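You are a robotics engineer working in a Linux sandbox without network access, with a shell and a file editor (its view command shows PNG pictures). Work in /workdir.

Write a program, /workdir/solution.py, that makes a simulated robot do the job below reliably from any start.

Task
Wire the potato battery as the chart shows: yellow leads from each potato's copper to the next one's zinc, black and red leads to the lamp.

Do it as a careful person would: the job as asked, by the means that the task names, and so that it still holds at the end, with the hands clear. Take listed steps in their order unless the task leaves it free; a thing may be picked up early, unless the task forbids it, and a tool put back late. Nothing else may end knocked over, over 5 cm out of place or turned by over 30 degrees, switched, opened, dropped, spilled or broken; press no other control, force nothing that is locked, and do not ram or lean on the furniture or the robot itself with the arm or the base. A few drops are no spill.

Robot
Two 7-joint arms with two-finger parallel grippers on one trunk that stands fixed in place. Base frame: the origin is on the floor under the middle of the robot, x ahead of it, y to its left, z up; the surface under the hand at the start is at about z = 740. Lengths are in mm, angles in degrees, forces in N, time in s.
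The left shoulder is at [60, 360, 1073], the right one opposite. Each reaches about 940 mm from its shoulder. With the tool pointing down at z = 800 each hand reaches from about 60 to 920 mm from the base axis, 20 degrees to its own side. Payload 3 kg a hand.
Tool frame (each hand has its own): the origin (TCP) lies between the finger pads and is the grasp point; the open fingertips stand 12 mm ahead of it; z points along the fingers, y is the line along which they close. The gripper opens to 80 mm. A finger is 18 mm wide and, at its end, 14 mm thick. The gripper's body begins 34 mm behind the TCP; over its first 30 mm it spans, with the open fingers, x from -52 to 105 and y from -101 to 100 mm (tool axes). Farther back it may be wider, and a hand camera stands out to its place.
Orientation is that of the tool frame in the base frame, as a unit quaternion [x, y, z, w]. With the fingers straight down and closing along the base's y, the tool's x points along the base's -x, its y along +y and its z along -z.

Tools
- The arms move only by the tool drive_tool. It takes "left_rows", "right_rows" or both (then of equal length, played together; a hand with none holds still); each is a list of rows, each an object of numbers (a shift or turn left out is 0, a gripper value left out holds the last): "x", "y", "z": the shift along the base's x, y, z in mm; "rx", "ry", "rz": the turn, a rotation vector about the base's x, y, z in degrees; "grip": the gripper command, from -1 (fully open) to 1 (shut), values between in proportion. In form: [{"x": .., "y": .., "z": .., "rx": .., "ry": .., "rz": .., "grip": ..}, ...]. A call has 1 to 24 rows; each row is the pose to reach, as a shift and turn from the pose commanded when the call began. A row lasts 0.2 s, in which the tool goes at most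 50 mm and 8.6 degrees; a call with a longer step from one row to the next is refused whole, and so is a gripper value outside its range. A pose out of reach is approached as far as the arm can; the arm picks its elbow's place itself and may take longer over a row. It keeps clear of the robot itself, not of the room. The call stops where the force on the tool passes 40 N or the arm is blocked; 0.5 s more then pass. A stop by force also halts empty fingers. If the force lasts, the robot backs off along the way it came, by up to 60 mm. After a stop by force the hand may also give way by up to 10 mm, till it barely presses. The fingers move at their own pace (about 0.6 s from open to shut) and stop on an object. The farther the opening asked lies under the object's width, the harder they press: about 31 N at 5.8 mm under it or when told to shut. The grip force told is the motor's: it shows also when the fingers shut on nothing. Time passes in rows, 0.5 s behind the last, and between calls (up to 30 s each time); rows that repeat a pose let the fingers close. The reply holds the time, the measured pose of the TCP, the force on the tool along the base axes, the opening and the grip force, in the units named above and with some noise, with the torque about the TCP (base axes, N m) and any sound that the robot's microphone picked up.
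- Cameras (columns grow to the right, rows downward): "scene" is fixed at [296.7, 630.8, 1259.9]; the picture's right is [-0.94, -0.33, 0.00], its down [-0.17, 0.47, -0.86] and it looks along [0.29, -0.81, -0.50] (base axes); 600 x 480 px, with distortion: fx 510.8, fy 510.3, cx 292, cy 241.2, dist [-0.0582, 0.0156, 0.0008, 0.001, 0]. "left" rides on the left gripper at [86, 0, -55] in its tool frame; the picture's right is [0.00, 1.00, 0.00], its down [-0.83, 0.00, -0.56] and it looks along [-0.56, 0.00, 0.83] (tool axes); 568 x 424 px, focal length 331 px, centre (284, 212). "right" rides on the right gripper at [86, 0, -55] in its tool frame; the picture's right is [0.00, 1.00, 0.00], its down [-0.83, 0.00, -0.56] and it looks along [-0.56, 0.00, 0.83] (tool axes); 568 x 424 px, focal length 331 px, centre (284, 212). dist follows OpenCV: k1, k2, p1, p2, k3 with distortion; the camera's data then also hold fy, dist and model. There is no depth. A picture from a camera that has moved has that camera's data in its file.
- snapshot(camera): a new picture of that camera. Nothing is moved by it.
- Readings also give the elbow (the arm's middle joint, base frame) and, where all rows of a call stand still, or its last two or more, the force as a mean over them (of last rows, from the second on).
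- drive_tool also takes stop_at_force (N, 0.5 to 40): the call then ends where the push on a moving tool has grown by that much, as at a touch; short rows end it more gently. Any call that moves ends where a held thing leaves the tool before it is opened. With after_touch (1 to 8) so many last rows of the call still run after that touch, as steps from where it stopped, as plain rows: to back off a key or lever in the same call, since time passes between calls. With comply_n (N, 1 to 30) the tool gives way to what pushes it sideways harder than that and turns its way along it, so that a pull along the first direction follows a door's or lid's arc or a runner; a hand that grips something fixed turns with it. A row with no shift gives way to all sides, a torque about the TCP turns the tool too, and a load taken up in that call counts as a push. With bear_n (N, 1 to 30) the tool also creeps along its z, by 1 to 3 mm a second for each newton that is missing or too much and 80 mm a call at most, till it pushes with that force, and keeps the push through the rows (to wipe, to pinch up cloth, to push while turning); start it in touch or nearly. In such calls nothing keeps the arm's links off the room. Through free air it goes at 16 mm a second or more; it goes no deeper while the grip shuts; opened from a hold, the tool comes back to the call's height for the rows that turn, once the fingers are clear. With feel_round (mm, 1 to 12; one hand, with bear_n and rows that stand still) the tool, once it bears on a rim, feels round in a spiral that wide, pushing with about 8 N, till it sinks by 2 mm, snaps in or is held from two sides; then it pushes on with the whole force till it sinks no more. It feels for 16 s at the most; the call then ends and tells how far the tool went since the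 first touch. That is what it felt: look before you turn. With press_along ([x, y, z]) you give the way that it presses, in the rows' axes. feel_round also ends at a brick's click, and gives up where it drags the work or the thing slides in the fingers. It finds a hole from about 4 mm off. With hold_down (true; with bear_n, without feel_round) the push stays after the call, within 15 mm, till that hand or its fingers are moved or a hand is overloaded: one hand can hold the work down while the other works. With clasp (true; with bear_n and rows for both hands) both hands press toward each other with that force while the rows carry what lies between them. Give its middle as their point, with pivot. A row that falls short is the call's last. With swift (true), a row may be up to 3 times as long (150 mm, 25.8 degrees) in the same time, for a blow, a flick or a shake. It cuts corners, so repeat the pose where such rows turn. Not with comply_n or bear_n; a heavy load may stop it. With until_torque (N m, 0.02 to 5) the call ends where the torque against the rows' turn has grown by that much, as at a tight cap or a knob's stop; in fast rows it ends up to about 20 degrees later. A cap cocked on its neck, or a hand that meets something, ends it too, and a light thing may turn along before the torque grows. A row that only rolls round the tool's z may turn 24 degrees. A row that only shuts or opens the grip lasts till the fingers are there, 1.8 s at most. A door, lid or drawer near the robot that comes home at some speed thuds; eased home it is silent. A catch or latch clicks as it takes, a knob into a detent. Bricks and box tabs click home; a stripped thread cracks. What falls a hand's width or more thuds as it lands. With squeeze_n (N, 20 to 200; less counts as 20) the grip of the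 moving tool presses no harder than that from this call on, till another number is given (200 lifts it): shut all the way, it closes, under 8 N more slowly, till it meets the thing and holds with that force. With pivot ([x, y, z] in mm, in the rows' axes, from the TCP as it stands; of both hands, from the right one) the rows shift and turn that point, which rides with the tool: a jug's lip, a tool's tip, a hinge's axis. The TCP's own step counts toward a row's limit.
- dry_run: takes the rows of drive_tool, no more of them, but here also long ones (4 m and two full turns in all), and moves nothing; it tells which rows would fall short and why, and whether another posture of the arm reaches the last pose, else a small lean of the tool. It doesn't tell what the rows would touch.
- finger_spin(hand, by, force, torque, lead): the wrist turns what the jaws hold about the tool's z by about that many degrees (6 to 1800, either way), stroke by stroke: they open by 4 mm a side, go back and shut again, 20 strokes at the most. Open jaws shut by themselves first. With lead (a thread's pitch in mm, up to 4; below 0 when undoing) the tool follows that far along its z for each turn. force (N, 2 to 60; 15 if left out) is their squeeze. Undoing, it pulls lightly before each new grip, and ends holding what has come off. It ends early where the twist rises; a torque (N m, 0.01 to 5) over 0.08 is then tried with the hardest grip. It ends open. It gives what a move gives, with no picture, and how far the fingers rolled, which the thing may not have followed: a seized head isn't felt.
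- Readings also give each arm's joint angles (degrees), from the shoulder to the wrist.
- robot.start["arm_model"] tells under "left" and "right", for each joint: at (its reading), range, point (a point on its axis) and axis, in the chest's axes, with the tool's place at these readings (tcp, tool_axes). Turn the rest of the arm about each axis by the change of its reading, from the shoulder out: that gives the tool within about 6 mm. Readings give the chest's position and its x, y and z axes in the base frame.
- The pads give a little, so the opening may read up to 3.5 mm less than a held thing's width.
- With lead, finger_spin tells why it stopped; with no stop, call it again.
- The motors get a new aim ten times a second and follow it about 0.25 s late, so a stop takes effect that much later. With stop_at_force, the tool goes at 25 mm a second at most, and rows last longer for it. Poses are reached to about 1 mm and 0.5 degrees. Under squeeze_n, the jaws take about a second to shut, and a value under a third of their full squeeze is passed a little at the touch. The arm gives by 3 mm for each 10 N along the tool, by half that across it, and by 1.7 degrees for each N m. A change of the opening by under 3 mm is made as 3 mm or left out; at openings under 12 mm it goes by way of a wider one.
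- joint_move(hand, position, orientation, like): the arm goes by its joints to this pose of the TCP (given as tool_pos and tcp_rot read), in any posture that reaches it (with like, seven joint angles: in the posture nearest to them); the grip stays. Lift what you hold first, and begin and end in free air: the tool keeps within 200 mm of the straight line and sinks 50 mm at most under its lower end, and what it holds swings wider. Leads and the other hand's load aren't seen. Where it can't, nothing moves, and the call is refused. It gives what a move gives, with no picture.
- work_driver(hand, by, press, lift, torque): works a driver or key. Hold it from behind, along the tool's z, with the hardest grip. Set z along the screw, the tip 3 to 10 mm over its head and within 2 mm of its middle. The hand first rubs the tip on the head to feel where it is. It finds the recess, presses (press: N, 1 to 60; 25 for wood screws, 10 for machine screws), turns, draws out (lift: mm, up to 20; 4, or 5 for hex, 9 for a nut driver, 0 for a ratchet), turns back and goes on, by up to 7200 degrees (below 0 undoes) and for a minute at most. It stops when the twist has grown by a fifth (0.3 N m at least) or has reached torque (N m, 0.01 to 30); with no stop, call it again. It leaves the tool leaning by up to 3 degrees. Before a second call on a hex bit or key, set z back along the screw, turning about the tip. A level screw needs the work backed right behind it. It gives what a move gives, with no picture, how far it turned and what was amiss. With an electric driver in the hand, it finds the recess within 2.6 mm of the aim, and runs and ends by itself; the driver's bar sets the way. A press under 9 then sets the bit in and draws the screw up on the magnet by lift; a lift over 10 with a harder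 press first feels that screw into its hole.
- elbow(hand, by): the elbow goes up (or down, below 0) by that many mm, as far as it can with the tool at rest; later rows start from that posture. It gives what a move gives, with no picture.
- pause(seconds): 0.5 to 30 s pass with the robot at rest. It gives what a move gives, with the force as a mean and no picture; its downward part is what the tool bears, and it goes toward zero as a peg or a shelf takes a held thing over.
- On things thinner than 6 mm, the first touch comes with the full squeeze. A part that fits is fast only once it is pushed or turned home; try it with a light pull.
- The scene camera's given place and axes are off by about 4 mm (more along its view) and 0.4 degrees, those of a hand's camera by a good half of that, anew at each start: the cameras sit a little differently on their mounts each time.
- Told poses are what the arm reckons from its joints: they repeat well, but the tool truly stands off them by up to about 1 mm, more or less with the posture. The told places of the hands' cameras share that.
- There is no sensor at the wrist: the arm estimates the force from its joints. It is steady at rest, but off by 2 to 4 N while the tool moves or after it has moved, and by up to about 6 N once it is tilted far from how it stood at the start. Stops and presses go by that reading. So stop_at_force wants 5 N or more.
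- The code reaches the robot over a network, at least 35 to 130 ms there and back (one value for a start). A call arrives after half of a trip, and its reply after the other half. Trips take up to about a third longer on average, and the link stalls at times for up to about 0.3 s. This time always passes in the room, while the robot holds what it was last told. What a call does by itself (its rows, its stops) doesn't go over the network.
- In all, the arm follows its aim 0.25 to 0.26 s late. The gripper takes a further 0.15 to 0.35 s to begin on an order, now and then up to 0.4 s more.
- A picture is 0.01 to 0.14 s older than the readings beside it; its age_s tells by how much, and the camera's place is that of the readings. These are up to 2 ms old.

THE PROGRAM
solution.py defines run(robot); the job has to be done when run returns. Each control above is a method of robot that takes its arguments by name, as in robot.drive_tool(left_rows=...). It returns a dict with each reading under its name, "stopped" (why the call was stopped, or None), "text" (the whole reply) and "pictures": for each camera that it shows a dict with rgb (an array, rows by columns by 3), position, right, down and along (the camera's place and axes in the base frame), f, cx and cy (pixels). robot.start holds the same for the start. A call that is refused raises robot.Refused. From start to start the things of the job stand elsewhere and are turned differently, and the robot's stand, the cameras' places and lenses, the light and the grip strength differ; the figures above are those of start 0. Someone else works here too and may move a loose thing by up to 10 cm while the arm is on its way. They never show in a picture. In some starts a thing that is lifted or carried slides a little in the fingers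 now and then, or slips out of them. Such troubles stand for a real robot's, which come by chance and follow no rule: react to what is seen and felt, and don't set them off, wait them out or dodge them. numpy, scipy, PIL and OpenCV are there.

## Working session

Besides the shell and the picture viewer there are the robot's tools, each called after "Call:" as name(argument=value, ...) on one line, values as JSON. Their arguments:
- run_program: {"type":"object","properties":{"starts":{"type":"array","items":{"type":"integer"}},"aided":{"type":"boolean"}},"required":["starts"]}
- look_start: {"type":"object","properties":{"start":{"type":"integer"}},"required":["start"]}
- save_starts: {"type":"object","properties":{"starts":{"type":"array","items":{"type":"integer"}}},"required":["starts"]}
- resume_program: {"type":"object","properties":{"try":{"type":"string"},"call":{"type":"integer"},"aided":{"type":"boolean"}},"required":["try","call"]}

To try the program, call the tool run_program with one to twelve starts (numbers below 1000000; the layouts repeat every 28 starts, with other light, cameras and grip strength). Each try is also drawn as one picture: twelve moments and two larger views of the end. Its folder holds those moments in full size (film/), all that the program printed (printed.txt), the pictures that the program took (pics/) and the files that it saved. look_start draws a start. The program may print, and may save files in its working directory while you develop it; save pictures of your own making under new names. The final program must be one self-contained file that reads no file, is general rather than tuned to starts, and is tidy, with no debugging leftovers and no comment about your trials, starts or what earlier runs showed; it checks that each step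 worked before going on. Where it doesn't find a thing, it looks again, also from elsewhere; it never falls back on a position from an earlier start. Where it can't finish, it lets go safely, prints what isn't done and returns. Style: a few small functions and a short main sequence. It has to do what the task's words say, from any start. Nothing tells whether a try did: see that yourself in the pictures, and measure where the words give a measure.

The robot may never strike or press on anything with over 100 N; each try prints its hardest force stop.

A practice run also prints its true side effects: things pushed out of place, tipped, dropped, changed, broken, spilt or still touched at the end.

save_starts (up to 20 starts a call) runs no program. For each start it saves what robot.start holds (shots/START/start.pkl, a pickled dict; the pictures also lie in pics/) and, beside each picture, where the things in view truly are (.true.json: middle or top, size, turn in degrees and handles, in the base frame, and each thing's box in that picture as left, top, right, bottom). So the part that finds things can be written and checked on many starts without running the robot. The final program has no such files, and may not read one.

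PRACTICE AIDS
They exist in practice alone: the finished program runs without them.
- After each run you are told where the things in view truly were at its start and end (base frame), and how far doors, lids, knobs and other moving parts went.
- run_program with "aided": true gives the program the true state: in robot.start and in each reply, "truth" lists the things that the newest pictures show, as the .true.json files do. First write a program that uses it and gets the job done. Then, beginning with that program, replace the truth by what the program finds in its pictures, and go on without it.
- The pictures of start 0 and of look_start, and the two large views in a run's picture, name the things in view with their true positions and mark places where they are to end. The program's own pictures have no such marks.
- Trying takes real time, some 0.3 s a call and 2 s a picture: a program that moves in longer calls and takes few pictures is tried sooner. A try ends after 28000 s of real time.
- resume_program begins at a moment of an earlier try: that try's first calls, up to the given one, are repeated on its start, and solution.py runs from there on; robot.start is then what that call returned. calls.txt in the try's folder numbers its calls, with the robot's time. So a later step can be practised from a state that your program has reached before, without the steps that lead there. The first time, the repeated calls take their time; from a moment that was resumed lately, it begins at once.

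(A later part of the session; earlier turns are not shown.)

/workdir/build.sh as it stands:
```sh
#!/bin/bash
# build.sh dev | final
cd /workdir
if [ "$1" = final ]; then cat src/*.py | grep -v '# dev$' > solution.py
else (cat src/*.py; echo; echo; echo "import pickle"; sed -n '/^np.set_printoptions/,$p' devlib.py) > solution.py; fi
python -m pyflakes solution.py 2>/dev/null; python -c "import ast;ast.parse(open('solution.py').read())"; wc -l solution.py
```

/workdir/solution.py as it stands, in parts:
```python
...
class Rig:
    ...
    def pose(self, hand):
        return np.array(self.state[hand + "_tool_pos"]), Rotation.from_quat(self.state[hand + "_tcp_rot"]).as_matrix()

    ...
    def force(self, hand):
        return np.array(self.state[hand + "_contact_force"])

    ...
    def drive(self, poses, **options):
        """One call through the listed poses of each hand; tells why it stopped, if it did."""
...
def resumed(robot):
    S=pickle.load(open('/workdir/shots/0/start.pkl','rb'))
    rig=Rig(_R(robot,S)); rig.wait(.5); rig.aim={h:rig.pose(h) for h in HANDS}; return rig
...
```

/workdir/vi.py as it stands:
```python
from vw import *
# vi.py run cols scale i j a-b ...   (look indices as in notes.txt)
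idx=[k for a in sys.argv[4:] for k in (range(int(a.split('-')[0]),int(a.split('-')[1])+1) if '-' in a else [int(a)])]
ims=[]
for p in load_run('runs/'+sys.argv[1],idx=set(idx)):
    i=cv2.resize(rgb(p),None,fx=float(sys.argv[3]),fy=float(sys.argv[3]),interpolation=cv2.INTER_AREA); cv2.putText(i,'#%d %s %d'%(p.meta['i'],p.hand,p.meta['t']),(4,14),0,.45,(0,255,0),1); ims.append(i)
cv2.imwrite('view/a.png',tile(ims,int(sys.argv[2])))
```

```bash
cd /workdir && cat mkheld.py t14.py t15.py vw.py; ls runs; free -m; nproc
```

```text
from vw import *
out=[]
for r in sys.argv[1:]:
    log=read_log(r); idx=[]
    for i,m in enumerate(log):
        pos,R=m['poses'][m['hand']]
        if m['tag'].startswith('lead') and 9.5<m['width']<12.8 and m['truth'] and any('plug' in t['name'] and np.linalg.norm(t['centre']-pos)<25 for t in m['truth']): idx.append(i)
    last=None
    for p in load_run(r,idx=set(idx)):
        pos,R=p.meta['poses'][p.hand]; T=min([t for t in p.meta['truth'] if 'plug' in t['name']],key=lambda t:np.linalg.norm(t['centre']-pos)); c=(T['centre']-pos)@R
        axial=c[2]>9 and abs(c[0])<9 and (abs(R[2,2])>.95 or c[2]>12)
        if (abs(R[2,2])>.95 and c[2]<9) or pos[2]<832 or (last is not None and np.linalg.norm(pos-last)<1): continue
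        last=pos
        if '020_start20' in r and p.meta['t']>490 and axial: continue
        if not axial and c[0]>0: continue
        out.append(dict(name=r.split('/')[-1]+'#%d'%p.meta['i'],data=dict(rgb=p.rgb,f=p.f,cx=p.centre[0]+.5,cy=p.centre[1]+.5,position=p.told[0],right=p.told[1][:,0],down=p.told[1][:,1],along=p.told[1][:,2]),meta={k:p.meta[k] for k in ('hand','width','corr','tint')},pose=(pos,R),kind=T['name'].split()[0],c=c,tilt=T['tilt'],yaw=T['yaw'],axial=axial))
pickle.dump(out,open('held.pkl','wb')); print(len(out),sum(o['axial'] for o in out))
from t10 import *
H=pickle.load(open('held.pkl','rb'))
for h in H: m=h['meta']; h['p']=Picture(h['data'],m['hand'],m['width'],m['corr'],m['tint'])
def evaluate(fit,show=False):
    E={0:[],1:[]}; bad=[]
    for h in H:
        nom=Plug(h['kind'],np.array([0,0,9.]),Z) if h['axial'] else Plug(h['kind'],np.array([-13,0,0.]),X)
        f=fit(h['p'],h['pose'],nom); e=f.at(5.5)-h['c']; dt=angle(h['pose'][1]@f.axis,-Z)-h['tilt']; E[int(h['axial'])].append([e[0],e[2],dt]); h['f']=f
        if np.hypot(e[0],e[2])>2.8 or abs(dt)>4: bad.append((h,e,dt))
    for k in E: e=np.array(E[k]); print('axial' if k else 'side',len(e),'mean',e.mean(0),'sd',e.std(0),'bad',sum(b[0]['axial']==k for b in bad),end=' | ')
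    print()
    if show:
        for h,e,dt in bad[:14]: print(h['name'],h['kind'],h['c'],e,round(dt),round(h['f'].score,2))
        cv2.imwrite('view/a.png',tile([overlay(h['p'],h['f'].in_room(h['pose']),box=(244,240,324,424),k=2) for h,_,_ in bad[:20]],10))
if __name__=='__main__': evaluate(fit_held,True)
from t14 import *
def make(fill=.25,chroma=True,pm=.003,pa=.08,sat=(3,.1),py=.004,extra=True):
    def fit(picture,pose,plug):
        position,R=pose
        if chroma and plug.kind in('zinc','black'): colour=np.exp(-((picture.warm/.16)**2+(picture.yellow/.16)**2)**2/2)
        elif chroma: colour=np.clip((picture.warm-.15)/.2,0,1)
        else: colour=plug_map(picture,plug.kind)
        inside=np.r_[box_points((-12,-4,4),(-4.5,4.5),[0]),box_points([-12],(-3.5,3.5),(-4,4)),box_points((-15,-18),(-2,2),[0])]
        def scores(poses,blur):
            middles,axes=position+poses[:,:3]@R.T,poses[:,3:]@R.T
            basis=np.stack([axes,np.broadcast_to(R[:,1],axes.shape),np.cross(axes,R[:,1])],1)
            filled=picture.lookup(colour,middles[:,None]+inside@basis).mean(1)
            skew=py*poses[:,1]**2+12*poses[:,4]**2
            d=np.linalg.norm((poses[:,:3]-plug.middle)[:,::2],axis=1); a=np.linalg.norm(poses[:,3:]-plug.axis,axis=1)
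            moved=pm*np.tanh(d/sat[0])*sat[0]+pa*np.tanh(a/sat[1])*sat[1]
            return sharpness(picture,plug.kind,np.c_[middles,axes],blur)+fill*(filled-1)-skew-moved
        fits=[]
        for swivel,spread in ((0,1.),(0,4.),(-16,3.),(16,3.)):
            M=turn(Y,swivel); fits.append(search(scores,scattered(M@plug.middle,M@plug.axis,[spread,.6,spread],[.03*spread,.005,.03*spread]),np.geomspace(2.2,.9,10)))
        return Plug(plug.kind,*max(fits,key=lambda f:f[2]))
    return fit
if __name__=='__main__':
  for kw in (dict(),dict(fill=.5),dict(pm=.01,pa=.25),dict(pm=.01,pa=.25,fill=.5),dict(pm=.016,pa=.3,fill=.5),dict(pm=.01,pa=.25,fill=.8)):
    print(kw,end=' '); evaluate(make(**kw))
  evaluate(make(pm=.01,pa=.25,fill=.5),True)
  for p in load_run('runs/020_start0',idx=(213,214,217,219)):
    f=make(pm=.01,pa=.25,fill=.5)(p,p.meta['poses'][p.hand],Plug('zinc',np.array([0,0,9.]),Z)); print(f.middle,f.axis,f.score)
from data import *
from tile import tile
def label(p,s):
    i=cv2.resize(rgb(p),None,fx=s,fy=s,interpolation=cv2.INTER_AREA if s<1 else cv2.INTER_CUBIC); cv2.putText(i,p.file.split('start')[1].split('/')[0]+' '+p.meta['tag']+' '+os.path.basename(p.file)[:-4],(4,14),0,.42,(0,255,0),1); return i
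if __name__=='__main__':
    # vw.py cols scale regex runs...
    import re
    ims=[label(p,float(sys.argv[2])) for r in sys.argv[4:] for p in load_run(r,lambda t:re.match(sys.argv[3],t))]
    print(len(ims)); cv2.imwrite('view/a.png',tile(ims,int(sys.argv[1])))
002_start1
004_start0
005_start0
006_start0
007_start0
008_start0
009_start0
010_start0
010_start5
011_start1
011_start12
011_start14
011_start18
011_start20
011_start26
011_start4
011_start6
011_start7
011_start9
012_start20
013_start20
014_start20
015_start20
016_start20
017_start0
017_start12
017_start20
017_start5
018_start0
018_start20
018_start7
019_start20
020_start0
020_start20
               total        used        free      shared  buff/cache   available
Mem:            3984         327        3455          13         428        3657
Swap:              0           0           0
2
```

Call:
run_program(starts=[1,2,3,4,5,6,7,8,9,10,11,12], aided=true)

```text
start 1: the program ran to its end; ended at 891 s after 676 calls; force stops 1, the hardest at 54 N; side effects: none; picture: runs/021_start1/film.png
truly, at the start (base frame, mm): black lead middle [423.0, 71.0, 745.0]; black lamp plug middle [419.0, -84.0, 746.0], turned -19.0 degrees; zinc nail plug middle [405.0, 164.0, 747.0], turned -161.0 degrees; red lead middle [552.0, 102.0, 765.0]; red lamp plug middle [687.0, 98.0, 746.0], turned 29.0 degrees; copper strip plug middle [407.0, 88.0, 748.0], turned 93.0 degrees; yellow lead middle [569.0, 132.0, 759.0]; copper strip plug middle [675.0, 174.0, 747.0], turned 137.0 degrees; zinc nail plug middle [459.0, 68.0, 748.0], turned -76.0 degrees; yellow lead middle [409.0, -419.0, 760.0]; copper strip plug middle [422.0, -455.0, 747.0], turned -92.0 degrees; zinc nail plug middle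 [390.0, -350.0, 746.0], turned -67.0 degrees; yellow lead middle [400.0, -199.0, 755.0]; copper strip plug middle [402.0, -223.0, 746.0], turned -143.0 degrees; zinc nail plug middle [400.0, -141.0, 746.0], turned 117.0 degrees; yellow lead middle [567.0, -327.0, 764.0]
truly, at the end (base frame, mm): black lead middle [424.0, 72.0, 746.0]; black lamp plug middle [419.0, -84.0, 746.0], turned -19.0 degrees; zinc nail plug middle [405.0, 164.0, 747.0], turned -163.0 degrees; red lead middle [666.0, -41.0, 762.0]; red lamp plug middle [633.0, 72.0, 748.0], turned -88.0 degrees; copper strip plug middle [675.0, -183.0, 747.0], turned -32.0 degrees; yellow lead middle [560.0, 131.0, 759.0]; copper strip plug middle [667.0, 177.0, 747.0], turned 88.0 degrees; zinc nail plug middle [459.0, 66.0, 747.0], turned -113.0 degrees; yellow lead middle [409.0, -419.0, 760.0]; copper strip plug middle [422.0, -455.0, 747.0], turned -92.0 degrees; zinc nail plug middle [390.0, -350.0, 746.0], turned -67.0 degrees; yellow lead middle [400.0, -199.0, 755.0]; copper strip plug middle [402.0, -223.0, 746.0], turned -143.0 degrees; zinc nail plug middle [400.0, -141.0, 746.0], turned 117.0 degrees; yellow lead middle [567.0, -327.0, 764.0]
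276 s: the plug did not enter its hole
566 s: the plug did not enter its hole
857 s: the plug did not enter its hole
END 0 3 890.5

start 2: the program ran to its end; ended at 726 s after 542 calls; force stops 0; side effects: none; picture: runs/021_start2/film.png
truly, at the start (base frame, mm): black lead middle [392.0, 58.0, 761.0]; black lamp plug middle [339.0, 124.0, 746.0], turned 167.0 degrees; zinc nail plug middle [384.0, -60.0, 746.0], turned -37.0 degrees; red lead middle [398.0, 257.0, 750.0]; red lamp plug middle [360.0, 295.0, 746.0], turned 144.0 degrees; copper strip plug middle [351.0, 194.0, 747.0], turned -116.0 degrees; yellow lead middle [628.0, 10.0, 765.0]; copper strip plug middle [636.0, -109.0, 746.0], turned -73.0 degrees; zinc nail plug middle [642.0, 103.0, 746.0], turned 123.0 degrees; yellow lead middle [342.0, -132.0, 757.0]; copper strip plug middle [314.0, -184.0, 746.0], turned -151.0 degrees; zinc nail plug middle [319.0, -10.0, 746.0], turned -145.0 degrees; yellow lead middle [441.0, -367.0, 753.0]; copper strip plug middle [405.0, -338.0, 746.0], turned -176.0 degrees; zinc nail plug middle [448.0, -337.0, 746.0], turned 163.0 degrees; yellow lead middle [499.0, -361.0, 754.0]
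truly, at the end (base frame, mm): black lead middle [392.0, 58.0, 761.0]; black lamp plug middle [339.0, 124.0, 746.0], turned 167.0 degrees; zinc nail plug middle [384.0, -60.0, 746.0], turned -37.0 degrees; red lead middle [398.0, 257.0, 750.0]; red lamp plug middle [360.0, 295.0, 746.0], turned 144.0 degrees; copper strip plug middle [351.0, 194.0, 747.0], turned -116.0 degrees; yellow lead middle [484.0, -69.0, 809.0]; copper strip plug middle [460.0, 6.0, 795.0], turned 93.0 degrees; zinc nail plug middle [460.0, -52.0, 796.0], turned -8.0 degrees; yellow lead middle [428.0, -164.0, 801.0]; copper strip plug middle [460.0, -92.0, 795.0], turned -90.0 degrees; zinc nail plug middle [460.0, -150.0, 795.0], turned -51.0 degrees; yellow lead middle [441.0, -367.0, 753.0]; copper strip plug middle [405.0, -338.0, 746.0], turned -176.0 degrees; zinc nail plug middle [448.0, -337.0, 746.0], turned 163.0 degrees; yellow lead middle [499.0, -361.0, 754.0]
END 4 0 726.2

start 3: the program ran to its end; ended at 666 s after 511 calls; force stops 0; side effects: none; picture: runs/021_start3/film.png
truly, at the start (base frame, mm): black lead middle [509.0, 56.0, 753.0]; black lamp plug middle [516.0, 46.0, 746.0], turned -42.0 degrees; zinc nail plug middle [486.0, -44.0, 746.0], turned -46.0 degrees; red lead middle [675.0, 136.0, 750.0]; red lamp plug middle [624.0, 131.0, 746.0], turned 156.0 degrees; copper strip plug middle [655.0, 119.0, 746.0], turned -125.0 degrees; yellow lead middle [619.0, 58.0, 757.0]; copper strip plug middle [781.0, -12.0, 746.0], turned 61.0 degrees; zinc nail plug middle [495.0, 76.0, 746.0], turned -180.0 degrees; yellow lead middle [505.0, -344.0, 768.0]; copper strip plug middle [513.0, -346.0, 746.0], turned -60.0 degrees; zinc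 nail plug middle [470.0, -334.0, 746.0], turned -168.0 degrees; yellow lead middle [510.0, -344.0, 766.0]; copper strip plug middle [504.0, -313.0, 746.0], turned -93.0 degrees; zinc nail plug middle [522.0, -400.0, 746.0], turned -103.0 degrees; yellow lead middle [675.0, -523.0, 755.0]
truly, at the end (base frame, mm): black lead middle [624.0, -20.0, 807.0]; black lamp plug middle [610.0, -35.0, 799.0], turned -13.0 degrees; zinc nail plug middle [610.0, -104.0, 796.0], turned -157.0 degrees; red lead middle [720.0, -23.0, 805.0]; red lamp plug middle [700.0, -35.0, 799.0], turned -88.0 degrees; copper strip plug middle [700.0, -104.0, 795.0], turned -88.0 degrees; yellow lead middle [619.0, 58.0, 757.0]; copper strip plug middle [781.0, -12.0, 746.0], turned 61.0 degrees; zinc nail plug middle [495.0, 76.0, 746.0], turned -178.0 degrees; yellow lead middle [505.0, -344.0, 768.0]; copper strip plug middle [513.0, -346.0, 746.0], turned -60.0 degrees; zinc nail plug middle [470.0, -334.0, 746.0], turned -168.0 degrees; yellow lead middle [510.0, -344.0, 766.0]; copper strip plug middle [504.0, -313.0, 746.0], turned -93.0 degrees; zinc nail plug middle [522.0, -400.0, 746.0], turned -103.0 degrees; yellow lead middle [675.0, -523.0, 755.0]
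END 4 0 666.3

start 4: the simulator could not run this start; take another

start 5: the program ran to its end; ended at 1032 s after 688 calls; force stops 0; side effects: none; picture: runs/021_start5/film.png
truly, at the start (base frame, mm): black lead middle [559.0, 84.0, 772.0]; black lamp plug middle [674.0, 25.0, 746.0], turned -38.0 degrees; zinc nail plug middle [405.0, 71.0, 746.0], turned 159.0 degrees; red lead middle [473.0, 80.0, 755.0]; red lamp plug middle [509.0, 121.0, 746.0], turned 108.0 degrees; copper strip plug middle [389.0, 25.0, 746.0], turned -128.0 degrees; yellow lead middle [685.0, 63.0, 749.0]; copper strip plug middle [687.0, 64.0, 746.0], turned -81.0 degrees; zinc nail plug middle [685.0, -67.0, 746.0], turned -150.0 degrees; yellow lead middle [755.0, -370.0, 755.0]; copper strip plug middle [768.0, -346.0, 746.0], turned 62.0 degrees; zinc nail plug middle [757.0, -390.0, 746.0], turned -45.0 degrees; yellow lead middle [387.0, -167.0, 755.0]; copper strip plug middle [400.0, -138.0, 746.0], turned 38.0 degrees; zinc nail plug middle [401.0, -184.0, 746.0], turned 18.0 degrees; yellow lead middle [564.0, -243.0, 764.0]
truly, at the end (base frame, mm): black lead middle [559.0, 84.0, 772.0]; black lamp plug middle [674.0, 25.0, 746.0], turned -38.0 degrees; zinc nail plug middle [405.0, 71.0, 746.0], turned 159.0 degrees; red lead middle [473.0, 80.0, 755.0]; copper strip plug middle [389.0, 25.0, 746.0], turned -128.0 degrees; yellow lead middle [685.0, 63.0, 749.0]; copper strip plug middle [687.0, 64.0, 746.0], turned -81.0 degrees; zinc nail plug middle [685.0, -67.0, 746.0], turned -150.0 degrees; yellow lead middle [529.0, -33.0, 797.0]; copper strip plug middle [510.0, -44.0, 795.0], turned -89.0 degrees; zinc nail plug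 middle [510.0, -102.0, 795.0], turned -20.0 degrees; yellow lead middle [387.0, -167.0, 755.0]; copper strip plug middle [400.0, -138.0, 746.0], turned 38.0 degrees; zinc nail plug middle [401.0, -184.0, 746.0], turned 18.0 degrees; yellow lead middle [609.0, -540.0, 751.0]; copper strip plug middle [472.0, -518.0, 747.0], turned 156.0 degrees
161 s: no plug hangs clear of the rest
358 s: no plug hangs clear of the rest
986 s: no plug was seen hanging
END 2 3 1032.3

start 6: the program ran to its end; ended at 776 s after 585 calls; force stops 0; side effects: pb cell3 tipped; pb cell3 on the floor; pb lead yellow20 a on the floor; pb lead yellow20 b on the floor; pb lead yellow21 a on the floor; pb lead yellow21 b on the floor; picture: runs/021_start6/film.png
truly, at the start (base frame, mm): black lead middle [466.0, 142.0, 745.0]; black lamp plug middle [442.0, 46.0, 746.0], turned -48.0 degrees; zinc nail plug middle [579.0, 119.0, 746.0], turned 49.0 degrees; red lead middle [467.0, -71.0, 743.0]; red lamp plug middle [442.0, -179.0, 746.0], turned -150.0 degrees; copper strip plug middle [480.0, 26.0, 746.0], turned -6.0 degrees; yellow lead middle [780.0, 117.0, 745.0]; copper strip plug middle [785.0, 122.0, 746.0], turned 66.0 degrees; zinc nail plug middle [821.0, 81.0, 746.0], turned -32.0 degrees; yellow lead middle [468.0, -438.0, 764.0]; copper strip plug middle [457.0, -361.0, 746.0], turned -45.0 degrees; zinc nail plug middle [461.0, -498.0, 746.0], turned 134.0 degrees; yellow lead middle [427.0, -362.0, 745.0]; copper strip plug middle [423.0, -241.0, 746.0], turned 145.0 degrees; zinc nail plug middle [437.0, -529.0, 746.0], turned -144.0 degrees; yellow lead middle [445.0, -322.0, 754.0]
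truly, at the end (base frame, mm): black lead middle [466.0, 142.0, 745.0]; black lamp plug middle [442.0, 46.0, 746.0], turned -48.0 degrees; zinc nail plug middle [579.0, 119.0, 746.0], turned 49.0 degrees; red lead middle [467.0, -72.0, 743.0]; red lamp plug middle [442.0, -179.0, 747.0], turned -153.0 degrees; copper strip plug middle [480.0, 26.0, 747.0], turned -7.0 degrees; yellow lead middle [780.0, 117.0, 745.0]; copper strip plug middle [785.0, 122.0, 746.0], turned 66.0 degrees; zinc nail plug middle [821.0, 81.0, 746.0], turned -32.0 degrees; yellow lead middle [600.0, -356.0, 43.0]; copper strip plug middle [580.0, -423.0, 7.0], turned 65.0 degrees; yellow lead middle [443.0, -407.0, 4.0]; copper strip plug middle [503.0, -548.0, 7.0], turned 106.0 degrees; yellow lead middle [434.0, -443.0, 4.0]; copper strip plug middle [404.0, -585.0, 7.0], turned 66.0 degrees; zinc nail plug middle [498.0, -299.0, 7.0], turned -79.0 degrees
753 s: the plug did not enter its hole
END 3 1 776.2

start 7: the program ran to its end; ended at 640 s after 471 calls; force stops 0; side effects: none; picture: runs/021_start7/film.png
truly, at the start (base frame, mm): black lead middle [399.0, 199.0, 751.0]; black lamp plug middle [383.0, 175.0, 746.0], turned -103.0 degrees; zinc nail plug middle [427.0, 167.0, 746.0], turned -34.0 degrees; red lead middle [534.0, 205.0, 749.0]; red lamp plug middle [479.0, 172.0, 746.0], turned 64.0 degrees; copper strip plug middle [517.0, 169.0, 746.0], turned -128.0 degrees; yellow lead middle [656.0, 143.0, 750.0]; copper strip plug middle [597.0, 159.0, 746.0], turned 151.0 degrees; zinc nail plug middle [677.0, 113.0, 746.0], turned -144.0 degrees; yellow lead middle [390.0, -415.0, 766.0]; copper strip plug middle [371.0, -453.0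, 746.0], turned -99.0 degrees; zinc nail plug middle [354.0, -344.0, 746.0], turned 101.0 degrees; yellow lead middle [402.0, -312.0, 771.0]; copper strip plug middle [357.0, -276.0, 746.0], turned -21.0 degrees; zinc nail plug middle [378.0, -340.0, 755.0], turned -29.0 degrees; yellow lead middle [456.0, -268.0, 774.0]
truly, at the end (base frame, mm): black lead middle [434.0, -47.0, 803.0]; black lamp plug middle [460.0, 15.0, 799.0], turned -57.0 degrees; zinc nail plug middle [460.0, -54.0, 795.0], turned -103.0 degrees; red lead middle [570.0, -66.0, 828.0]; red lamp plug middle [550.0, 15.0, 799.0], turned 84.0 degrees; copper strip plug middle [550.0, -54.0, 795.0], turned 91.0 degrees; yellow lead middle [656.0, 143.0, 750.0]; zinc nail plug middle [677.0, 113.0, 746.0], turned -144.0 degrees; yellow lead middle [390.0, -415.0, 766.0]; copper strip plug middle [371.0, -453.0, 746.0], turned -99.0 degrees; zinc nail plug middle [354.0, -344.0, 746.0], turned 101.0 degrees; yellow lead middle [402.0, -312.0, 771.0]; copper strip plug middle [357.0, -276.0, 746.0], turned -21.0 degrees; zinc nail plug middle [378.0, -340.0, 755.0], turned -29.0 degrees; yellow lead middle [456.0, -268.0, 774.0]; copper strip plug middle [480.0, -347.0, 746.0], turned -117.0 degrees
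END 4 0 639.7

start 8: the program ran to its end; ended at 615 s after 456 calls; force stops 0; side effects: none; picture: runs/021_start8/film.png
truly, at the start (base frame, mm): black lead middle [395.0, 111.0, 748.0]; black lamp plug middle [422.0, 191.0, 746.0], turned -2.0 degrees; zinc nail plug middle [400.0, 24.0, 746.0], turned -25.0 degrees; red lead middle [462.0, 199.0, 749.0]; red lamp plug middle [401.0, 134.0, 746.0], turned -163.0 degrees; copper strip plug middle [413.0, 234.0, 746.0], turned 84.0 degrees; yellow lead middle [427.0, 67.0, 750.0]; copper strip plug middle [432.0, -26.0, 746.0], turned -28.0 degrees; zinc nail plug middle [428.0, 58.0, 746.0], turned 81.0 degrees; yellow lead middle [365.0, -254.0, 745.0]; copper strip plug middle [406.0, -203.0, 746.0], turned -125.0 degrees; zinc nail plug middle [370.0, -267.0, 746.0], turned 51.0 degrees; yellow lead middle [524.0, -469.0, 754.0]; copper strip plug middle [461.0, -399.0, 746.0], turned -139.0 degrees; zinc nail plug middle [499.0, -400.0, 746.0], turned -157.0 degrees; yellow lead middle [373.0, -258.0, 751.0]
truly, at the end (base frame, mm): black lead middle [516.0, -30.0, 811.0]; black lamp plug middle [510.0, 65.0, 799.0], turned -44.0 degrees; zinc nail plug middle [510.0, -4.0, 796.0], turned 115.0 degrees; red lead middle [597.0, -13.0, 807.0]; red lamp plug middle [600.0, 65.0, 799.0], turned -168.0 degrees; copper strip plug middle [600.0, -4.0, 795.0], turned 92.0 degrees; yellow lead middle [427.0, 67.0, 750.0]; copper strip plug middle [432.0, -26.0, 747.0], turned -28.0 degrees; zinc nail plug middle [428.0, 58.0, 746.0], turned 81.0 degrees; yellow lead middle [365.0, -254.0, 745.0]; copper strip plug middle [406.0, -203.0, 746.0], turned -125.0 degrees; zinc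 nail plug middle [370.0, -267.0, 746.0], turned 51.0 degrees; yellow lead middle [524.0, -469.0, 754.0]; copper strip plug middle [461.0, -399.0, 746.0], turned -139.0 degrees; zinc nail plug middle [499.0, -400.0, 746.0], turned -157.0 degrees; yellow lead middle [373.0, -258.0, 751.0]
END 4 0 615.5

start 9: the simulator could not run this start; take another

start 10: the program ran to its end; ended at 795 s after 557 calls; force stops 0; side effects: none; picture: runs/021_start10/film.png
truly, at the start (base frame, mm): black lead middle [584.0, 189.0, 756.0]; black lamp plug middle [465.0, 232.0, 746.0], turned -159.0 degrees; zinc nail plug middle [619.0, 119.0, 746.0], turned -95.0 degrees; red lead middle [589.0, 164.0, 762.0]; red lamp plug middle [460.0, 82.0, 746.0], turned -156.0 degrees; copper strip plug middle [757.0, 228.0, 746.0], turned 99.0 degrees; yellow lead middle [515.0, 221.0, 750.0]; copper strip plug middle [447.0, 181.0, 747.0], turned -123.0 degrees; zinc nail plug middle [476.0, 188.0, 746.0], turned -101.0 degrees; yellow lead middle [432.0, -278.0, 756.0]; copper strip plug middle [438.0, -210.0, 746.0], turned 36.0 degrees; zinc nail plug middle [512.0, -400.0, 746.0], turned -124.0 degrees; yellow lead middle [563.0, -486.0, 754.0]; copper strip plug middle [486.0, -438.0, 746.0], turned -110.0 degrees; zinc nail plug middle [594.0, -409.0, 746.0], turned 178.0 degrees; yellow lead middle [522.0, -316.0, 771.0]
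truly, at the end (base frame, mm): black lead middle [574.0, -14.0, 819.0]; black lamp plug middle [560.0, 65.0, 799.0], turned -30.0 degrees; zinc nail plug middle [560.0, -4.0, 796.0], turned -160.0 degrees; red lead middle [606.0, 6.0, 808.0]; red lamp plug middle [650.0, 65.0, 800.0], turned 124.0 degrees; copper strip plug middle [650.0, -4.0, 796.0], turned 87.0 degrees; yellow lead middle [510.0, 217.0, 751.0]; copper strip plug middle [446.0, 180.0, 747.0], turned -130.0 degrees; zinc nail plug middle [473.0, 193.0, 747.0], turned -102.0 degrees; yellow lead middle [432.0, -278.0, 756.0]; copper strip plug middle [438.0, -210.0, 746.0], turned 36.0 degrees; zinc nail plug middle [512.0, -400.0, 746.0], turned -124.0 degrees; yellow lead middle [563.0, -486.0, 754.0]; copper strip plug middle [486.0, -438.0, 746.0], turned -110.0 degrees; zinc nail plug middle [594.0, -409.0, 746.0], turned 178.0 degrees; yellow lead middle [522.0, -316.0, 771.0]
438 s: the hand met something above the lead
END 4 1 794.9

start 11: the program ran to its end; ended at 674 s after 525 calls; force stops 0; side effects: none; picture: runs/021_start11/film.png
truly, at the start (base frame, mm): black lead middle [398.0, 111.0, 748.0]; black lamp plug middle [401.0, 35.0, 746.0], turned -32.0 degrees; zinc nail plug middle [392.0, 165.0, 746.0], turned -101.0 degrees; red lead middle [671.0, 116.0, 765.0]; red lamp plug middle [688.0, 115.0, 746.0], turned -31.0 degrees; copper strip plug middle [678.0, 19.0, 746.0], turned -47.0 degrees; yellow lead middle [571.0, 119.0, 766.0]; copper strip plug middle [740.0, 116.0, 746.0], turned 59.0 degrees; zinc nail plug middle [420.0, 96.0, 746.0], turned 161.0 degrees; yellow lead middle [368.0, -368.0, 761.0]; copper strip plug middle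 [370.0, -313.0, 746.0], turned -146.0 degrees; zinc nail plug middle [373.0, -379.0, 746.0], turned 115.0 degrees; yellow lead middle [421.0, -154.0, 771.0]; copper strip plug middle [425.0, -139.0, 746.0], turned 125.0 degrees; zinc nail plug middle [373.0, -184.0, 748.0], turned 140.0 degrees; yellow lead middle [398.0, -210.0, 754.0]
truly, at the end (base frame, mm): black lead middle [398.0, 111.0, 748.0]; black lamp plug middle [401.0, 35.0, 746.0], turned -32.0 degrees; zinc nail plug middle [392.0, 165.0, 746.0], turned -101.0 degrees; red lead middle [671.0, 116.0, 765.0]; red lamp plug middle [688.0, 115.0, 746.0], turned -31.0 degrees; copper strip plug middle [678.0, 19.0, 746.0], turned -47.0 degrees; yellow lead middle [571.0, 119.0, 766.0]; copper strip plug middle [740.0, 116.0, 746.0], turned 59.0 degrees; zinc nail plug middle [420.0, 96.0, 746.0], turned 161.0 degrees; yellow lead middle [368.0, -368.0, 761.0]; copper strip plug middle [370.0, -313.0, 747.0], turned -146.0 degrees; zinc nail plug middle [373.0, -379.0, 746.0], turned 115.0 degrees; yellow lead middle [489.0, -177.0, 807.0]; copper strip plug middle [510.0, -192.0, 796.0], turned -89.0 degrees; zinc nail plug middle [510.0, -250.0, 795.0], turned -117.0 degrees; yellow lead middle [554.0, -85.0, 810.0]
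END 4 0 674.1

start 12: the simulator could not run this start; take another
```

```bash
cd /workdir; awk 'NR%6==1' /tmp/mon.txt | head -40; dmesg 2>/dev/null | tail -5; ls runs | grep 021; for s in 4 9 12; do ls runs/021_start$s 2>/dev/null; tail -3 runs/021_start$s/notes.txt; done
```

```text
02:23:28 Mem:            3984         330        3690          13         176        3654 0.01 0.12 0.08 1/129 4531 1 
02:26:29 Mem:            3984        2908         680          13         625        1076 7.42 2.36 0.87 17/191 4699 49 
02:29:29 Mem:            3984        3034         699          13         480         950 2.76 3.75 1.79 1/191 4753 49 
02:32:30 Mem:            3984        3183         626          13         405         801 0.48 2.21 1.53 1/191 4809 49 
02:35:30 Mem:            3984        3897         140          13         143          87 2.47 2.00 1.54 8/191 4864 49 
02:49:21 Mem:            3984        3412         598          13         196         572 4.30 18.73 14.53 1/176 14338 37 
02:52:21 Mem:            3984        3435         577          13         191         549 0.45 10.44 12.04 1/177 23023 37 
02:55:22 Mem:            3984        2432        1510          13         268        1551 0.21 5.79 9.94 1/162 30031 26 
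02:58:22 Mem:            3984        2085        1874          13         252        1899 0.22 3.28 8.23 1/156 2734 21 
03:01:22 Mem:            3984        1037        2946          13         228        2947 0.17 1.89 6.81 1/141 5861 9 
03:04:22 Mem:            3984        1035        2986          13         173        2949 0.07 1.05 5.61 1/141 8534 9 
03:07:22 Mem:            3984         699        3306          13         204        3284 0.02 0.58 4.62 1/135 9528 5 
03:10:22 Mem:            3984         352        3579          13         280        3631 0.00 0.31 3.80 1/130 10092 1 
03:13:22 Mem:            3984         307        3736          13         130        3677 0.00 0.16 3.12 1/129 10147 1 
03:16:22 Mem:            3984         299        3756          13         105        3685 0.00 0.08 2.56 1/128 10201 1 
021_start1
021_start10
021_start11
021_start12
021_start2
021_start3
021_start4
021_start5
021_start6
021_start7
021_start8
021_start9
looks.pkl
notes.txt
pics
printed.txt
solution.py
state.pkl
 350 #97 SEATED 2Zn
 411 #118 stands 1Cu 0.95 -1
 411 #118 stands 2Zn 0.59 -2
looks.pkl
notes.txt
pics
printed.txt
solution.py
state.pkl
 378 #119 stands 2Zn 0.73 0
 378 #119 stands black socket 0.57 1
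 378 #119 GRASP yellow right ['left', 'right'] None [168 -221 -18] 7.2
looks.pkl
notes.txt
pics
printed.txt
solution.py
state.pkl
 393 #118 stands 1Cu 0.94 -1
 393 #118 stands 2Zn 0.7 0
 393 #118 GRASP yellow left ['left', 'right'] None [124 -47 -9] -3.9
```

```bash
cd /workdir && pkill -f mon.sh; grep -v "stands" runs/021_start1/notes.txt | cut -c1-150 | head -75; echo; grep -v "stands" runs/021_start6/notes.txt | cut -c1-150 | tail -62
```

```text
 111 #53 GRASP red left ['left', 'right'] None [-115 228 -32] 19.2
 159 #59 hang red 0.82 [19 3 -301] 18
 164 #62 near red 0.99 0.68 [0.27 -0.26 -0.93] [0 0 0] err[0.3 2.7 0.8] tilt 22/22
 187 #67 prior err[-0.6 0.4 2.4] tilt 49/50
 203 #72 hold left 12.2 0.65 [-1.6 0.21 13.5] [0 1] err[-1.1 -0.3 1.2] tilt 49/50
 217 #75 hang copper 0.99 [-2 -14 -295] 20
 222 #78 near copper 0.85 0.67 [0.28 -0.13 -0.95] [-0.36 -0.93 0.02] err[0.1 2.6 0.7] tilt 18/18
 239 #80 hold left 12.2 0.71 [-1.11 -0.24 13.8] [0.02 1] err[0.4 -0.3 2.1] tilt 1/1
 240 #81 sight [0.26 -0.26 -0]
 243 #81 probe 6 1.8 [-0.1 0.7 -0.1]
 243 #83 hold left 12.2 0.71 [-0.74 0.22 14.1] [0.03 1] err[-0.1 0.1 1.7] tilt 0/0
 243 #83 felt [2 -0.02 -2.2] [2.6 0.5 -0.05]
 246 #83 probe 6 2 [1.1 -0.1 1]
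 246 #85 hold left 12.2 0.7 [-0.73 0.21 14.1] [0.03 1] err[0.7 -0.3 2.6] tilt 0/1
 246 #85 felt [3.9 -0.01 -4.2] [2.4 -0.05 -0.06]
 250 #85 probe 6 1.7 [0.4 -0.8 0.4]
 250 #87 hold left 12.2 0.7 [-0.34 0.02 14.4] [0.06 1] err[0.8 -0.2 2.5] tilt 1/1
 250 #87 felt [1.9 -0.02 -2] [2.6 0.2 -0.1]
 253 #87 probe 6 0.42 [-0.2 -0.2 3.6]
 253 #89 hold left 12.2 0.67 [-0.34 -0.24 13.7] [0.03 1] err[0.4 0.3 1.2] tilt 1/2
 253 #89 felt [1.6 0.01 -1.7] [-1.13 -0.01 0.07]
 256 #89 probe 6 1.6 [-0.7 0.5 1.3]
 256 #91 hold left 12.2 0.69 [-0.42 -0.04 13.9] [0.02 1] err[0.2 -0.1 2.2] tilt 0/1
 256 #91 felt [3.4 -0 -3.7] [2.9 0.05 -0.1]
 262 #91 probe 6 1.13 [0 -0.7 1.5]
 262 #93 hold left 12.2 0.69 [-0.43 0 13.8] [0.03 1] err[1 0.2 1.6] tilt 0/1
 262 #93 felt [0.95 -0.01 -1.03] [-0.6 -0.27 0.02]
 265 #93 probe 6 1.3 [-0.6 0.4 0.9]
 265 #95 hold left 12.2 0.7 [-0.41 -0.1 13.9] [0.04 1] err[0.7 0.3 1.9] tilt 0/1
 265 #95 felt [2.3 0 -2.4] [1.8 1.7 -0.04]
 269 #95 probe 6 -0.58 [1.1 -0.9 4.4]
 269 #97 hold left 12.2 0.69 [-0.23 -0.19 14] [0.03 1] err[1.3 -0.7 1.4] tilt 0/2
 269 #97 felt [1.8 0.02 -2] [-0.66 -1.44 0.01]
 272 #97 probe 6 0.69 [0.5 0.5 2.9]
 272 #99 hold left 12.2 0.68 [-0.06 -0.09 14.4] [0.05 1] err[1.5 -0.4 1.5] tilt 1/2
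 272 #99 felt [2.8 -0.02 -3.1] [2.3 0.48 -0.08]
 275 #99 probe 6 1.42 [0.8 0.2 2.4]
 275 #101 hold left 12.2 0.68 [-0.28 -0.13 13.6] [0.04 1] err[0.4 -0.3 1.1] tilt 1/2
 275 #101 felt [0.56 -0.02 -0.6] [0.01 0.31 0]
 276 #101 SETBACK the plug did not enter its hole
 345 #124 GRASP red left ['left', 'right'] None [69 178 20] -12
 392 #130 hang copper 0.75 [5 -11 -198] 19 red 0.72 [-2 10 -135] 20
 398 #133 near copper 0.86 0.63 [0.27 -0.1 -0.96] [-0.93 -0.3 -0.23] err[0.2 2.6 0.6] tilt 16/16
 398 #133 spin 75
 413 #136 near copper 0.89 0.61 [0.17 0.24 -0.96] [-0.07 0.97 0.23] err[0.1 1.8 0.3] tilt 17/16
 442 #141 prior err[-0.1 -0.2 2.6] tilt 50/51
 460 #146 hold left 11.6 0.68 [-3 0.11 12.9] [-0 1] err[-1.8 -0.1 1.7] tilt 49/51
 475 #149 hang red 0.97 [4 -12 -286] 31
 482 #152 near red 1.02 0.68 [0.42 0.01 -0.91] [0 0 0] err[0.4 2.7 1.1] tilt 24/25
 505 #154 hold left 12.2 0.71 [-1.9 -0.09 13.3] [0.01 1] err[-0.3 -0.1 2.1] tilt 0/1 yaw 90/93
 506 #155 sight [0.54 0 0]
 509 #155 probe 6 1.38 [0.2 -0.6 -0.2]
 509 #157 hold left 12.2 0.69 [-2 -0.23 13] [0.03 1] err[0.1 0.1 2.6] tilt 1/1 yaw 90/93
 509 #157 felt [1.04 0 -1.08] [1.9 0.28 -0.03]
 514 #157 probe 6 0.88 [-0.4 0.3 1.4]
 514 #159 hold left 12.2 0.69 [-1.8 -0.04 13.3] [0.02 1] err[-0.7 -0.4 1.9] tilt 0/1 yaw 90/93
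 514 #159 felt [2.2 -0.01 -2.3] [0.62 0.67 -0.02]
 521 #159 probe 6 -0.1 [0.2 0.3 4.5]
 521 #161 hold left 12.2 0.67 [-1.9 -0.13 13.1] [0.02 1] err[-0.5 -0.3 2.5] tilt 0/1 yaw 105/109
 521 #161 felt [1.9 0 -2] [-0.46 0.39 0.02]
 527 #161 probe 6 1.3 [-0.4 -0.6 2]
 527 #163 hold left 12.2 0.7 [-1.9 -0.48 13.1] [0.01 1] err[-0.3 -0.8 1.9] tilt 1/1 yaw 74/78
 527 #163 felt [3.2 0.01 -3.4] [1.04 -0.09 -0.03]
 532 #163 probe 6 1.31 [-0.1 -0.5 1]
 532 #165 hold left 12.2 0.67 [-1.8 0.02 13.2] [0.03 1] err[0 0.3 2] tilt 0/1 yaw 89/93
 532 #165 felt [1.38 -0 -1.46] [3.1 0.46 -0.05]
 539 #165 probe 6 1.6 [0.5 0 0.3]
 539 #167 hold left 12.2 0.71 [-1.9 -0.01 13.2] [0.02 1] err[-0.6 -0.3 2.5] tilt 1/1 yaw 89/93
 539 #167 felt [2.8 -0.01 -3] [-0.81 0.02 0.03]
 546 #167 probe 6 1.34 [1 0 1.7]
 546 #169 hold left 12.2 0.69 [-2.1 0.19 13.1] [0.01 1] err[-0.2 0 1.9] tilt 0/1 yaw 89/93
 546 #169 felt [1.23 0.01 -1.3] [0.17 1.03 0]
 550 #169 probe 6 1.01 [0.3 0 1.2]
 550 #171 hold left 12.2 0.68 [-2.1 -0.25 13.1] [0.03 1] err[-0.5 -0.5 1.9] tilt 1/1 yaw 89/93
 550 #171 felt [2.2 -0.01 -2.3] [1.41 -1.09 -0.03]

 355 #103 probe 8 6.2 [-0.5 0.1 4.8]
 356 #103 probe 10 7.7 [-0.6 -0.5 5.5]
 363 #103 push True 808.9 [-1.3 0.6 16.3]
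 367 #104 SEATED 2Zn
 437 #125 GRASP yellow right ['right'] None [-119 -146 -19] 17.9
 497 #131 hang zinc 0.92 [-4 -15 -256] 28
 504 #134 near zinc 0.86 0.59 [0.38 0.14 -0.91] [0 0 0] err[-0.4 2.3 -2.6] tilt 24/25
 535 #139 prior err[2.1 -0.1 -1.6] tilt 49/51
 555 #144 hold right 12.7 0.54 [-3.2 -1.13 6.3] [0.2 0.98] err[0.1 -0.8 0.3] tilt 61/51
 571 #147 hang copper 0.9 [0 13 -270] 22
 577 #150 near copper 0.86 0.59 [-0.25 -0.19 -0.95] [-0.97 0.01 0.25] err[-0.9 1.1 -0.7] tilt 17/18
 577 #150 spin 85
 590 #153 near copper 0.85 0.57 [0.15 -0.28 -0.95] [0 -0.96 0.28] err[-0.1 0.5 -1.5] tilt 18/18
 611 #155 hold right 12.7 0.47 [-2.3 0.83 5.4] [0.09 1] err[0.5 0.6 -0.8] tilt 6/10
 614 #156 hold right 12.7 0.49 [-1.31 0.69 5.6] [0.03 1] err[0.2 1.1 -1] tilt 3/4
 615 #157 hold right 12.7 0.51 [-1.09 1.15 5.2] [0.03 1] err[1.1 1.3 -2] tilt 0/1
 617 #158 sight [-0.35 0.21 0.01]
 620 #158 probe 6 4.3 [0 -3.5 2.1]
 621 #158 probe 8 5.5 [-0.2 -3.6 3.5]
 622 #158 probe 10 7.9 [-0.4 -3.2 4]
 630 #158 push True 808.3 [-1.3 0.2 15.1]
 634 #159 SEATED 3Zn
 649 #163 prior err[2.1 0.3 -1.4] tilt 50/50
 666 #168 hold right 11.8 0.63 [-1.36 -1.8 7.4] [0.01 1] err[-0.7 -1.9 -0] tilt 50/50
 677 #169 hold right 11.8 0.62 [-1.7 1.2 7.2] [-0 1] err[-1 1.4 -0.1] tilt 0/0 yaw 89/88
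 678 #170 hold right 11.8 0.64 [-1.7 1.13 7.2] [-0 1] err[-0.5 1.2 -0.3] tilt 0/0 yaw 90/88
 680 #171 sight None
 681 #172 sight None
 682 #173 sight None
 684 #174 sight None
 690 #174 probe 6 1.16 [-0.2 0.1 13.3]
 690 #176 hold right 11.8 0.61 [-1.6 1.38 7.4] [0.01 1] err[-0.9 1.3 0.1] tilt 0/0 yaw 90/88
 690 #176 felt [1.24 -0.03 -1.29] [0.9 -0.55 -0]
 696 #176 probe 6 -0.2 [-1.5 -0.8 14]
 696 #178 hold right 11.8 0.63 [-2.2 1.47 8] [0.01 1] err[-1.5 1.7 0.4] tilt 0/1 yaw 90/88
 696 #178 felt [1.6 -0.03 -1.7] [-0.64 -1.17 0.01]
 701 #178 probe 6 1 [-1.9 -2.3 12.6]
 701 #180 hold right 11.8 0.63 [-2.6 1.47 7.6] [0 1] err[-1.6 1.6 0.1] tilt 0/0 yaw 105/104
 701 #180 felt [2.3 -0.06 -2.4] [0.35 -0.09 -0]
 708 #180 probe 6 -0.28 [-5.5 -2.4 17.8]
 708 #182 hold right 11.8 0.56 [-1.8 1 7.8] [0.01 1] err[-0.6 1.1 0] tilt 1/1 yaw 74/73
 708 #182 felt [2.2 -0.04 -2.3] [0.79 -0.76 0.01]
 717 #182 probe 6 0.88 [-1.5 0.4 10.9]
 717 #184 hold right 11.8 0.63 [-1.9 1.28 7.8] [0.01 1] err[-1.8 0.9 -0.1] tilt 0/1 yaw 89/88
 717 #184 felt [3.1 -0.06 -3.2] [1.6 -1.14 -0.01]
 724 #184 probe 6 1.7 [-2.4 -0.1 11.9]
 724 #186 hold right 11.8 0.63 [-2 1.16 7.8] [0 1] err[-1.6 0.7 0.4] tilt 0/1 yaw 89/88
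 724 #186 felt [1.6 -0.01 -1.6] [-0.06 -1.41 0.01]
 730 #186 probe 6 -0.4 [-5.3 -1.8 18.2]
 730 #188 hold right 11.8 0.62 [-2.4 0.8 7.4] [0.01 1] err[-1.9 1.7 0.6] tilt 0/0 yaw 89/88
 730 #188 felt [0.75 -0.01 -0.78] [-1.45 0.91 0]
 737 #188 probe 6 1.7 [-3.3 0 10.4]
 737 #190 hold right 11.8 0.62 [-2.3 1.5 7.7] [-0.02 1] err[-1.7 1.8 0.6] tilt 1/0 yaw 89/88
 737 #190 felt [2.8 -0.04 -2.9] [0.69 -1.05 -0.01]
 744 #190 probe 6 1.3 [-2.9 -0.6 13.6]
 744 #192 hold right 11.8 0.6 [-2.5 0.95 7.3] [-0 1] err[-2.4 1.1 0.6] tilt 0/1 yaw 121/120
 744 #192 felt [0.84 -0.01 -0.88] [1.41 -0.93 0.03]
 751 #192 probe 6 -0.23 [-3.2 -0.9 14.3]
 751 #194 hold right 11.8 0.6 [-0.43 0.66 6.7] [-0 1] err[0.8 0.7 -0.2] tilt 0/1 yaw 58/57
 751 #194 felt [0.06 -0.01 -0.03] [0.74 -0.08 0]
 753 #194 SETBACK the plug did not enter its hole
 776 #196 END 3 1
```

```bash
cd /workdir && ls runs/021_start1; awk '$0~/ 24[0-7]\.[0-9]/' runs/021_start1/calls.txt | cut -c1-220 | head -24; python vi.py 021_start1 3 0.8 80 81 82 86 155 156; cp view/a.png view/b.png; python vi.py 021_start6 3 0.8 171 172 174 175 195 196
```

```text
calls.txt
film
film.png
looks.pkl
notes.txt
pics
printed.txt
solution.py
state.pkl
182 240.0 s snapshot
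183 241.2 s drive_tool
184 242.6 s drive_tool
185 242.7 s snapshot
186 242.8 s snapshot
187 243.7 s drive_tool
188 244.5 s drive_tool
189 245.9 s drive_tool
190 246.0 s snapshot
191 246.1 s snapshot
192 247.0 s drive_tool
193 247.8 s drive_tool
```

View /workdir/view/b.png

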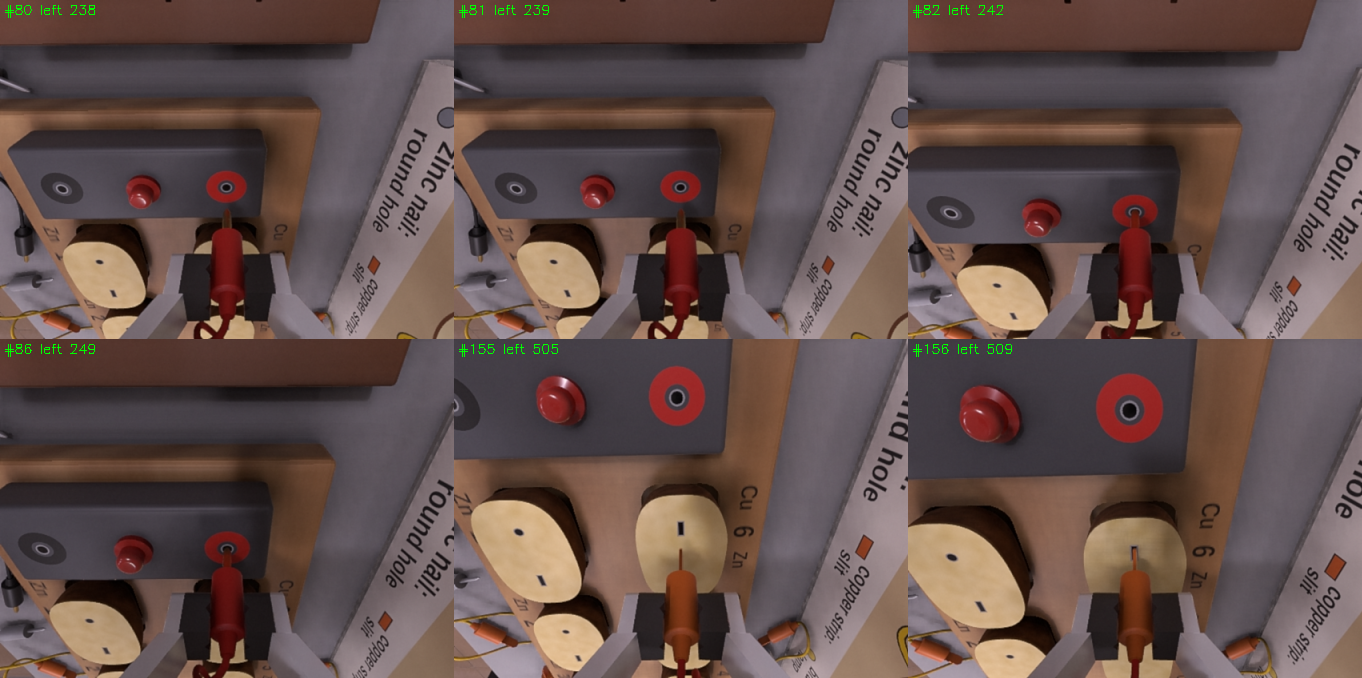

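View /workdir/view/a.png

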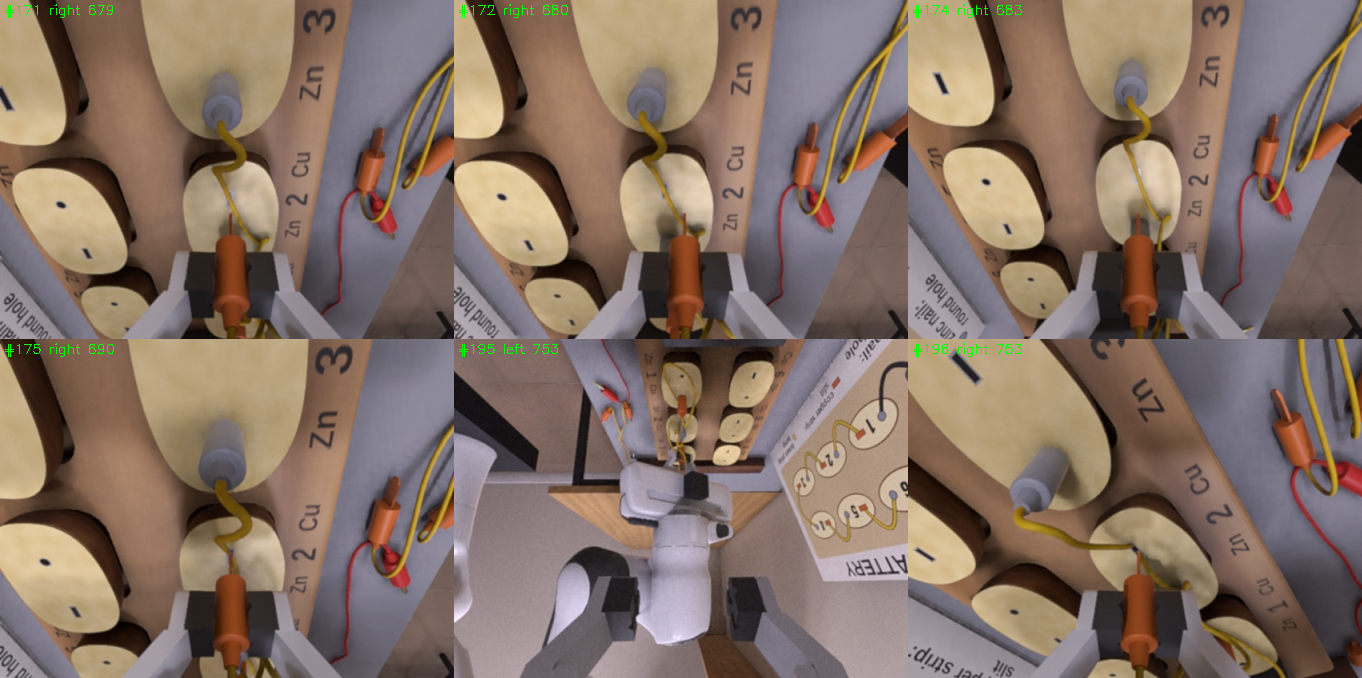

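```bash
cd /workdir && cat > mk.sh <<'E'
#!/bin/bash
# mk.sh snippet.py : dev build + snippet (which redefines run)
cd /workdir; ./build.sh dev >/dev/null; cat $1 >> solution.py; python -c "import ast;ast.parse(open('solution.py').read())"
E
chmod +x mk.sh
cat > d1.py <<'E'

def run(robot):
    rig=resumed(robot); h='left'
    p,R=rig.aim[h]; print(p,rig.state['left_joint angles'],rig.state['right_tool_pos'],rig.state['right_elbow'],rig.state['left_elbow'],np.degrees(rig.arms[h].range).round().tolist())
    for d in (3,6,9,12):
        rig.drive({h:[(p-d*Z,R)]*3}); print(d,rig.pose(h)[0]-p,rig.force(h),rig.state['stopped'],[l[:300] for l in rig.state['text'].split('\n') if not l.startswith(('left_','right_','chest','t:'))])
E
./mk.sh d1.py
```

```text
(no output)
```

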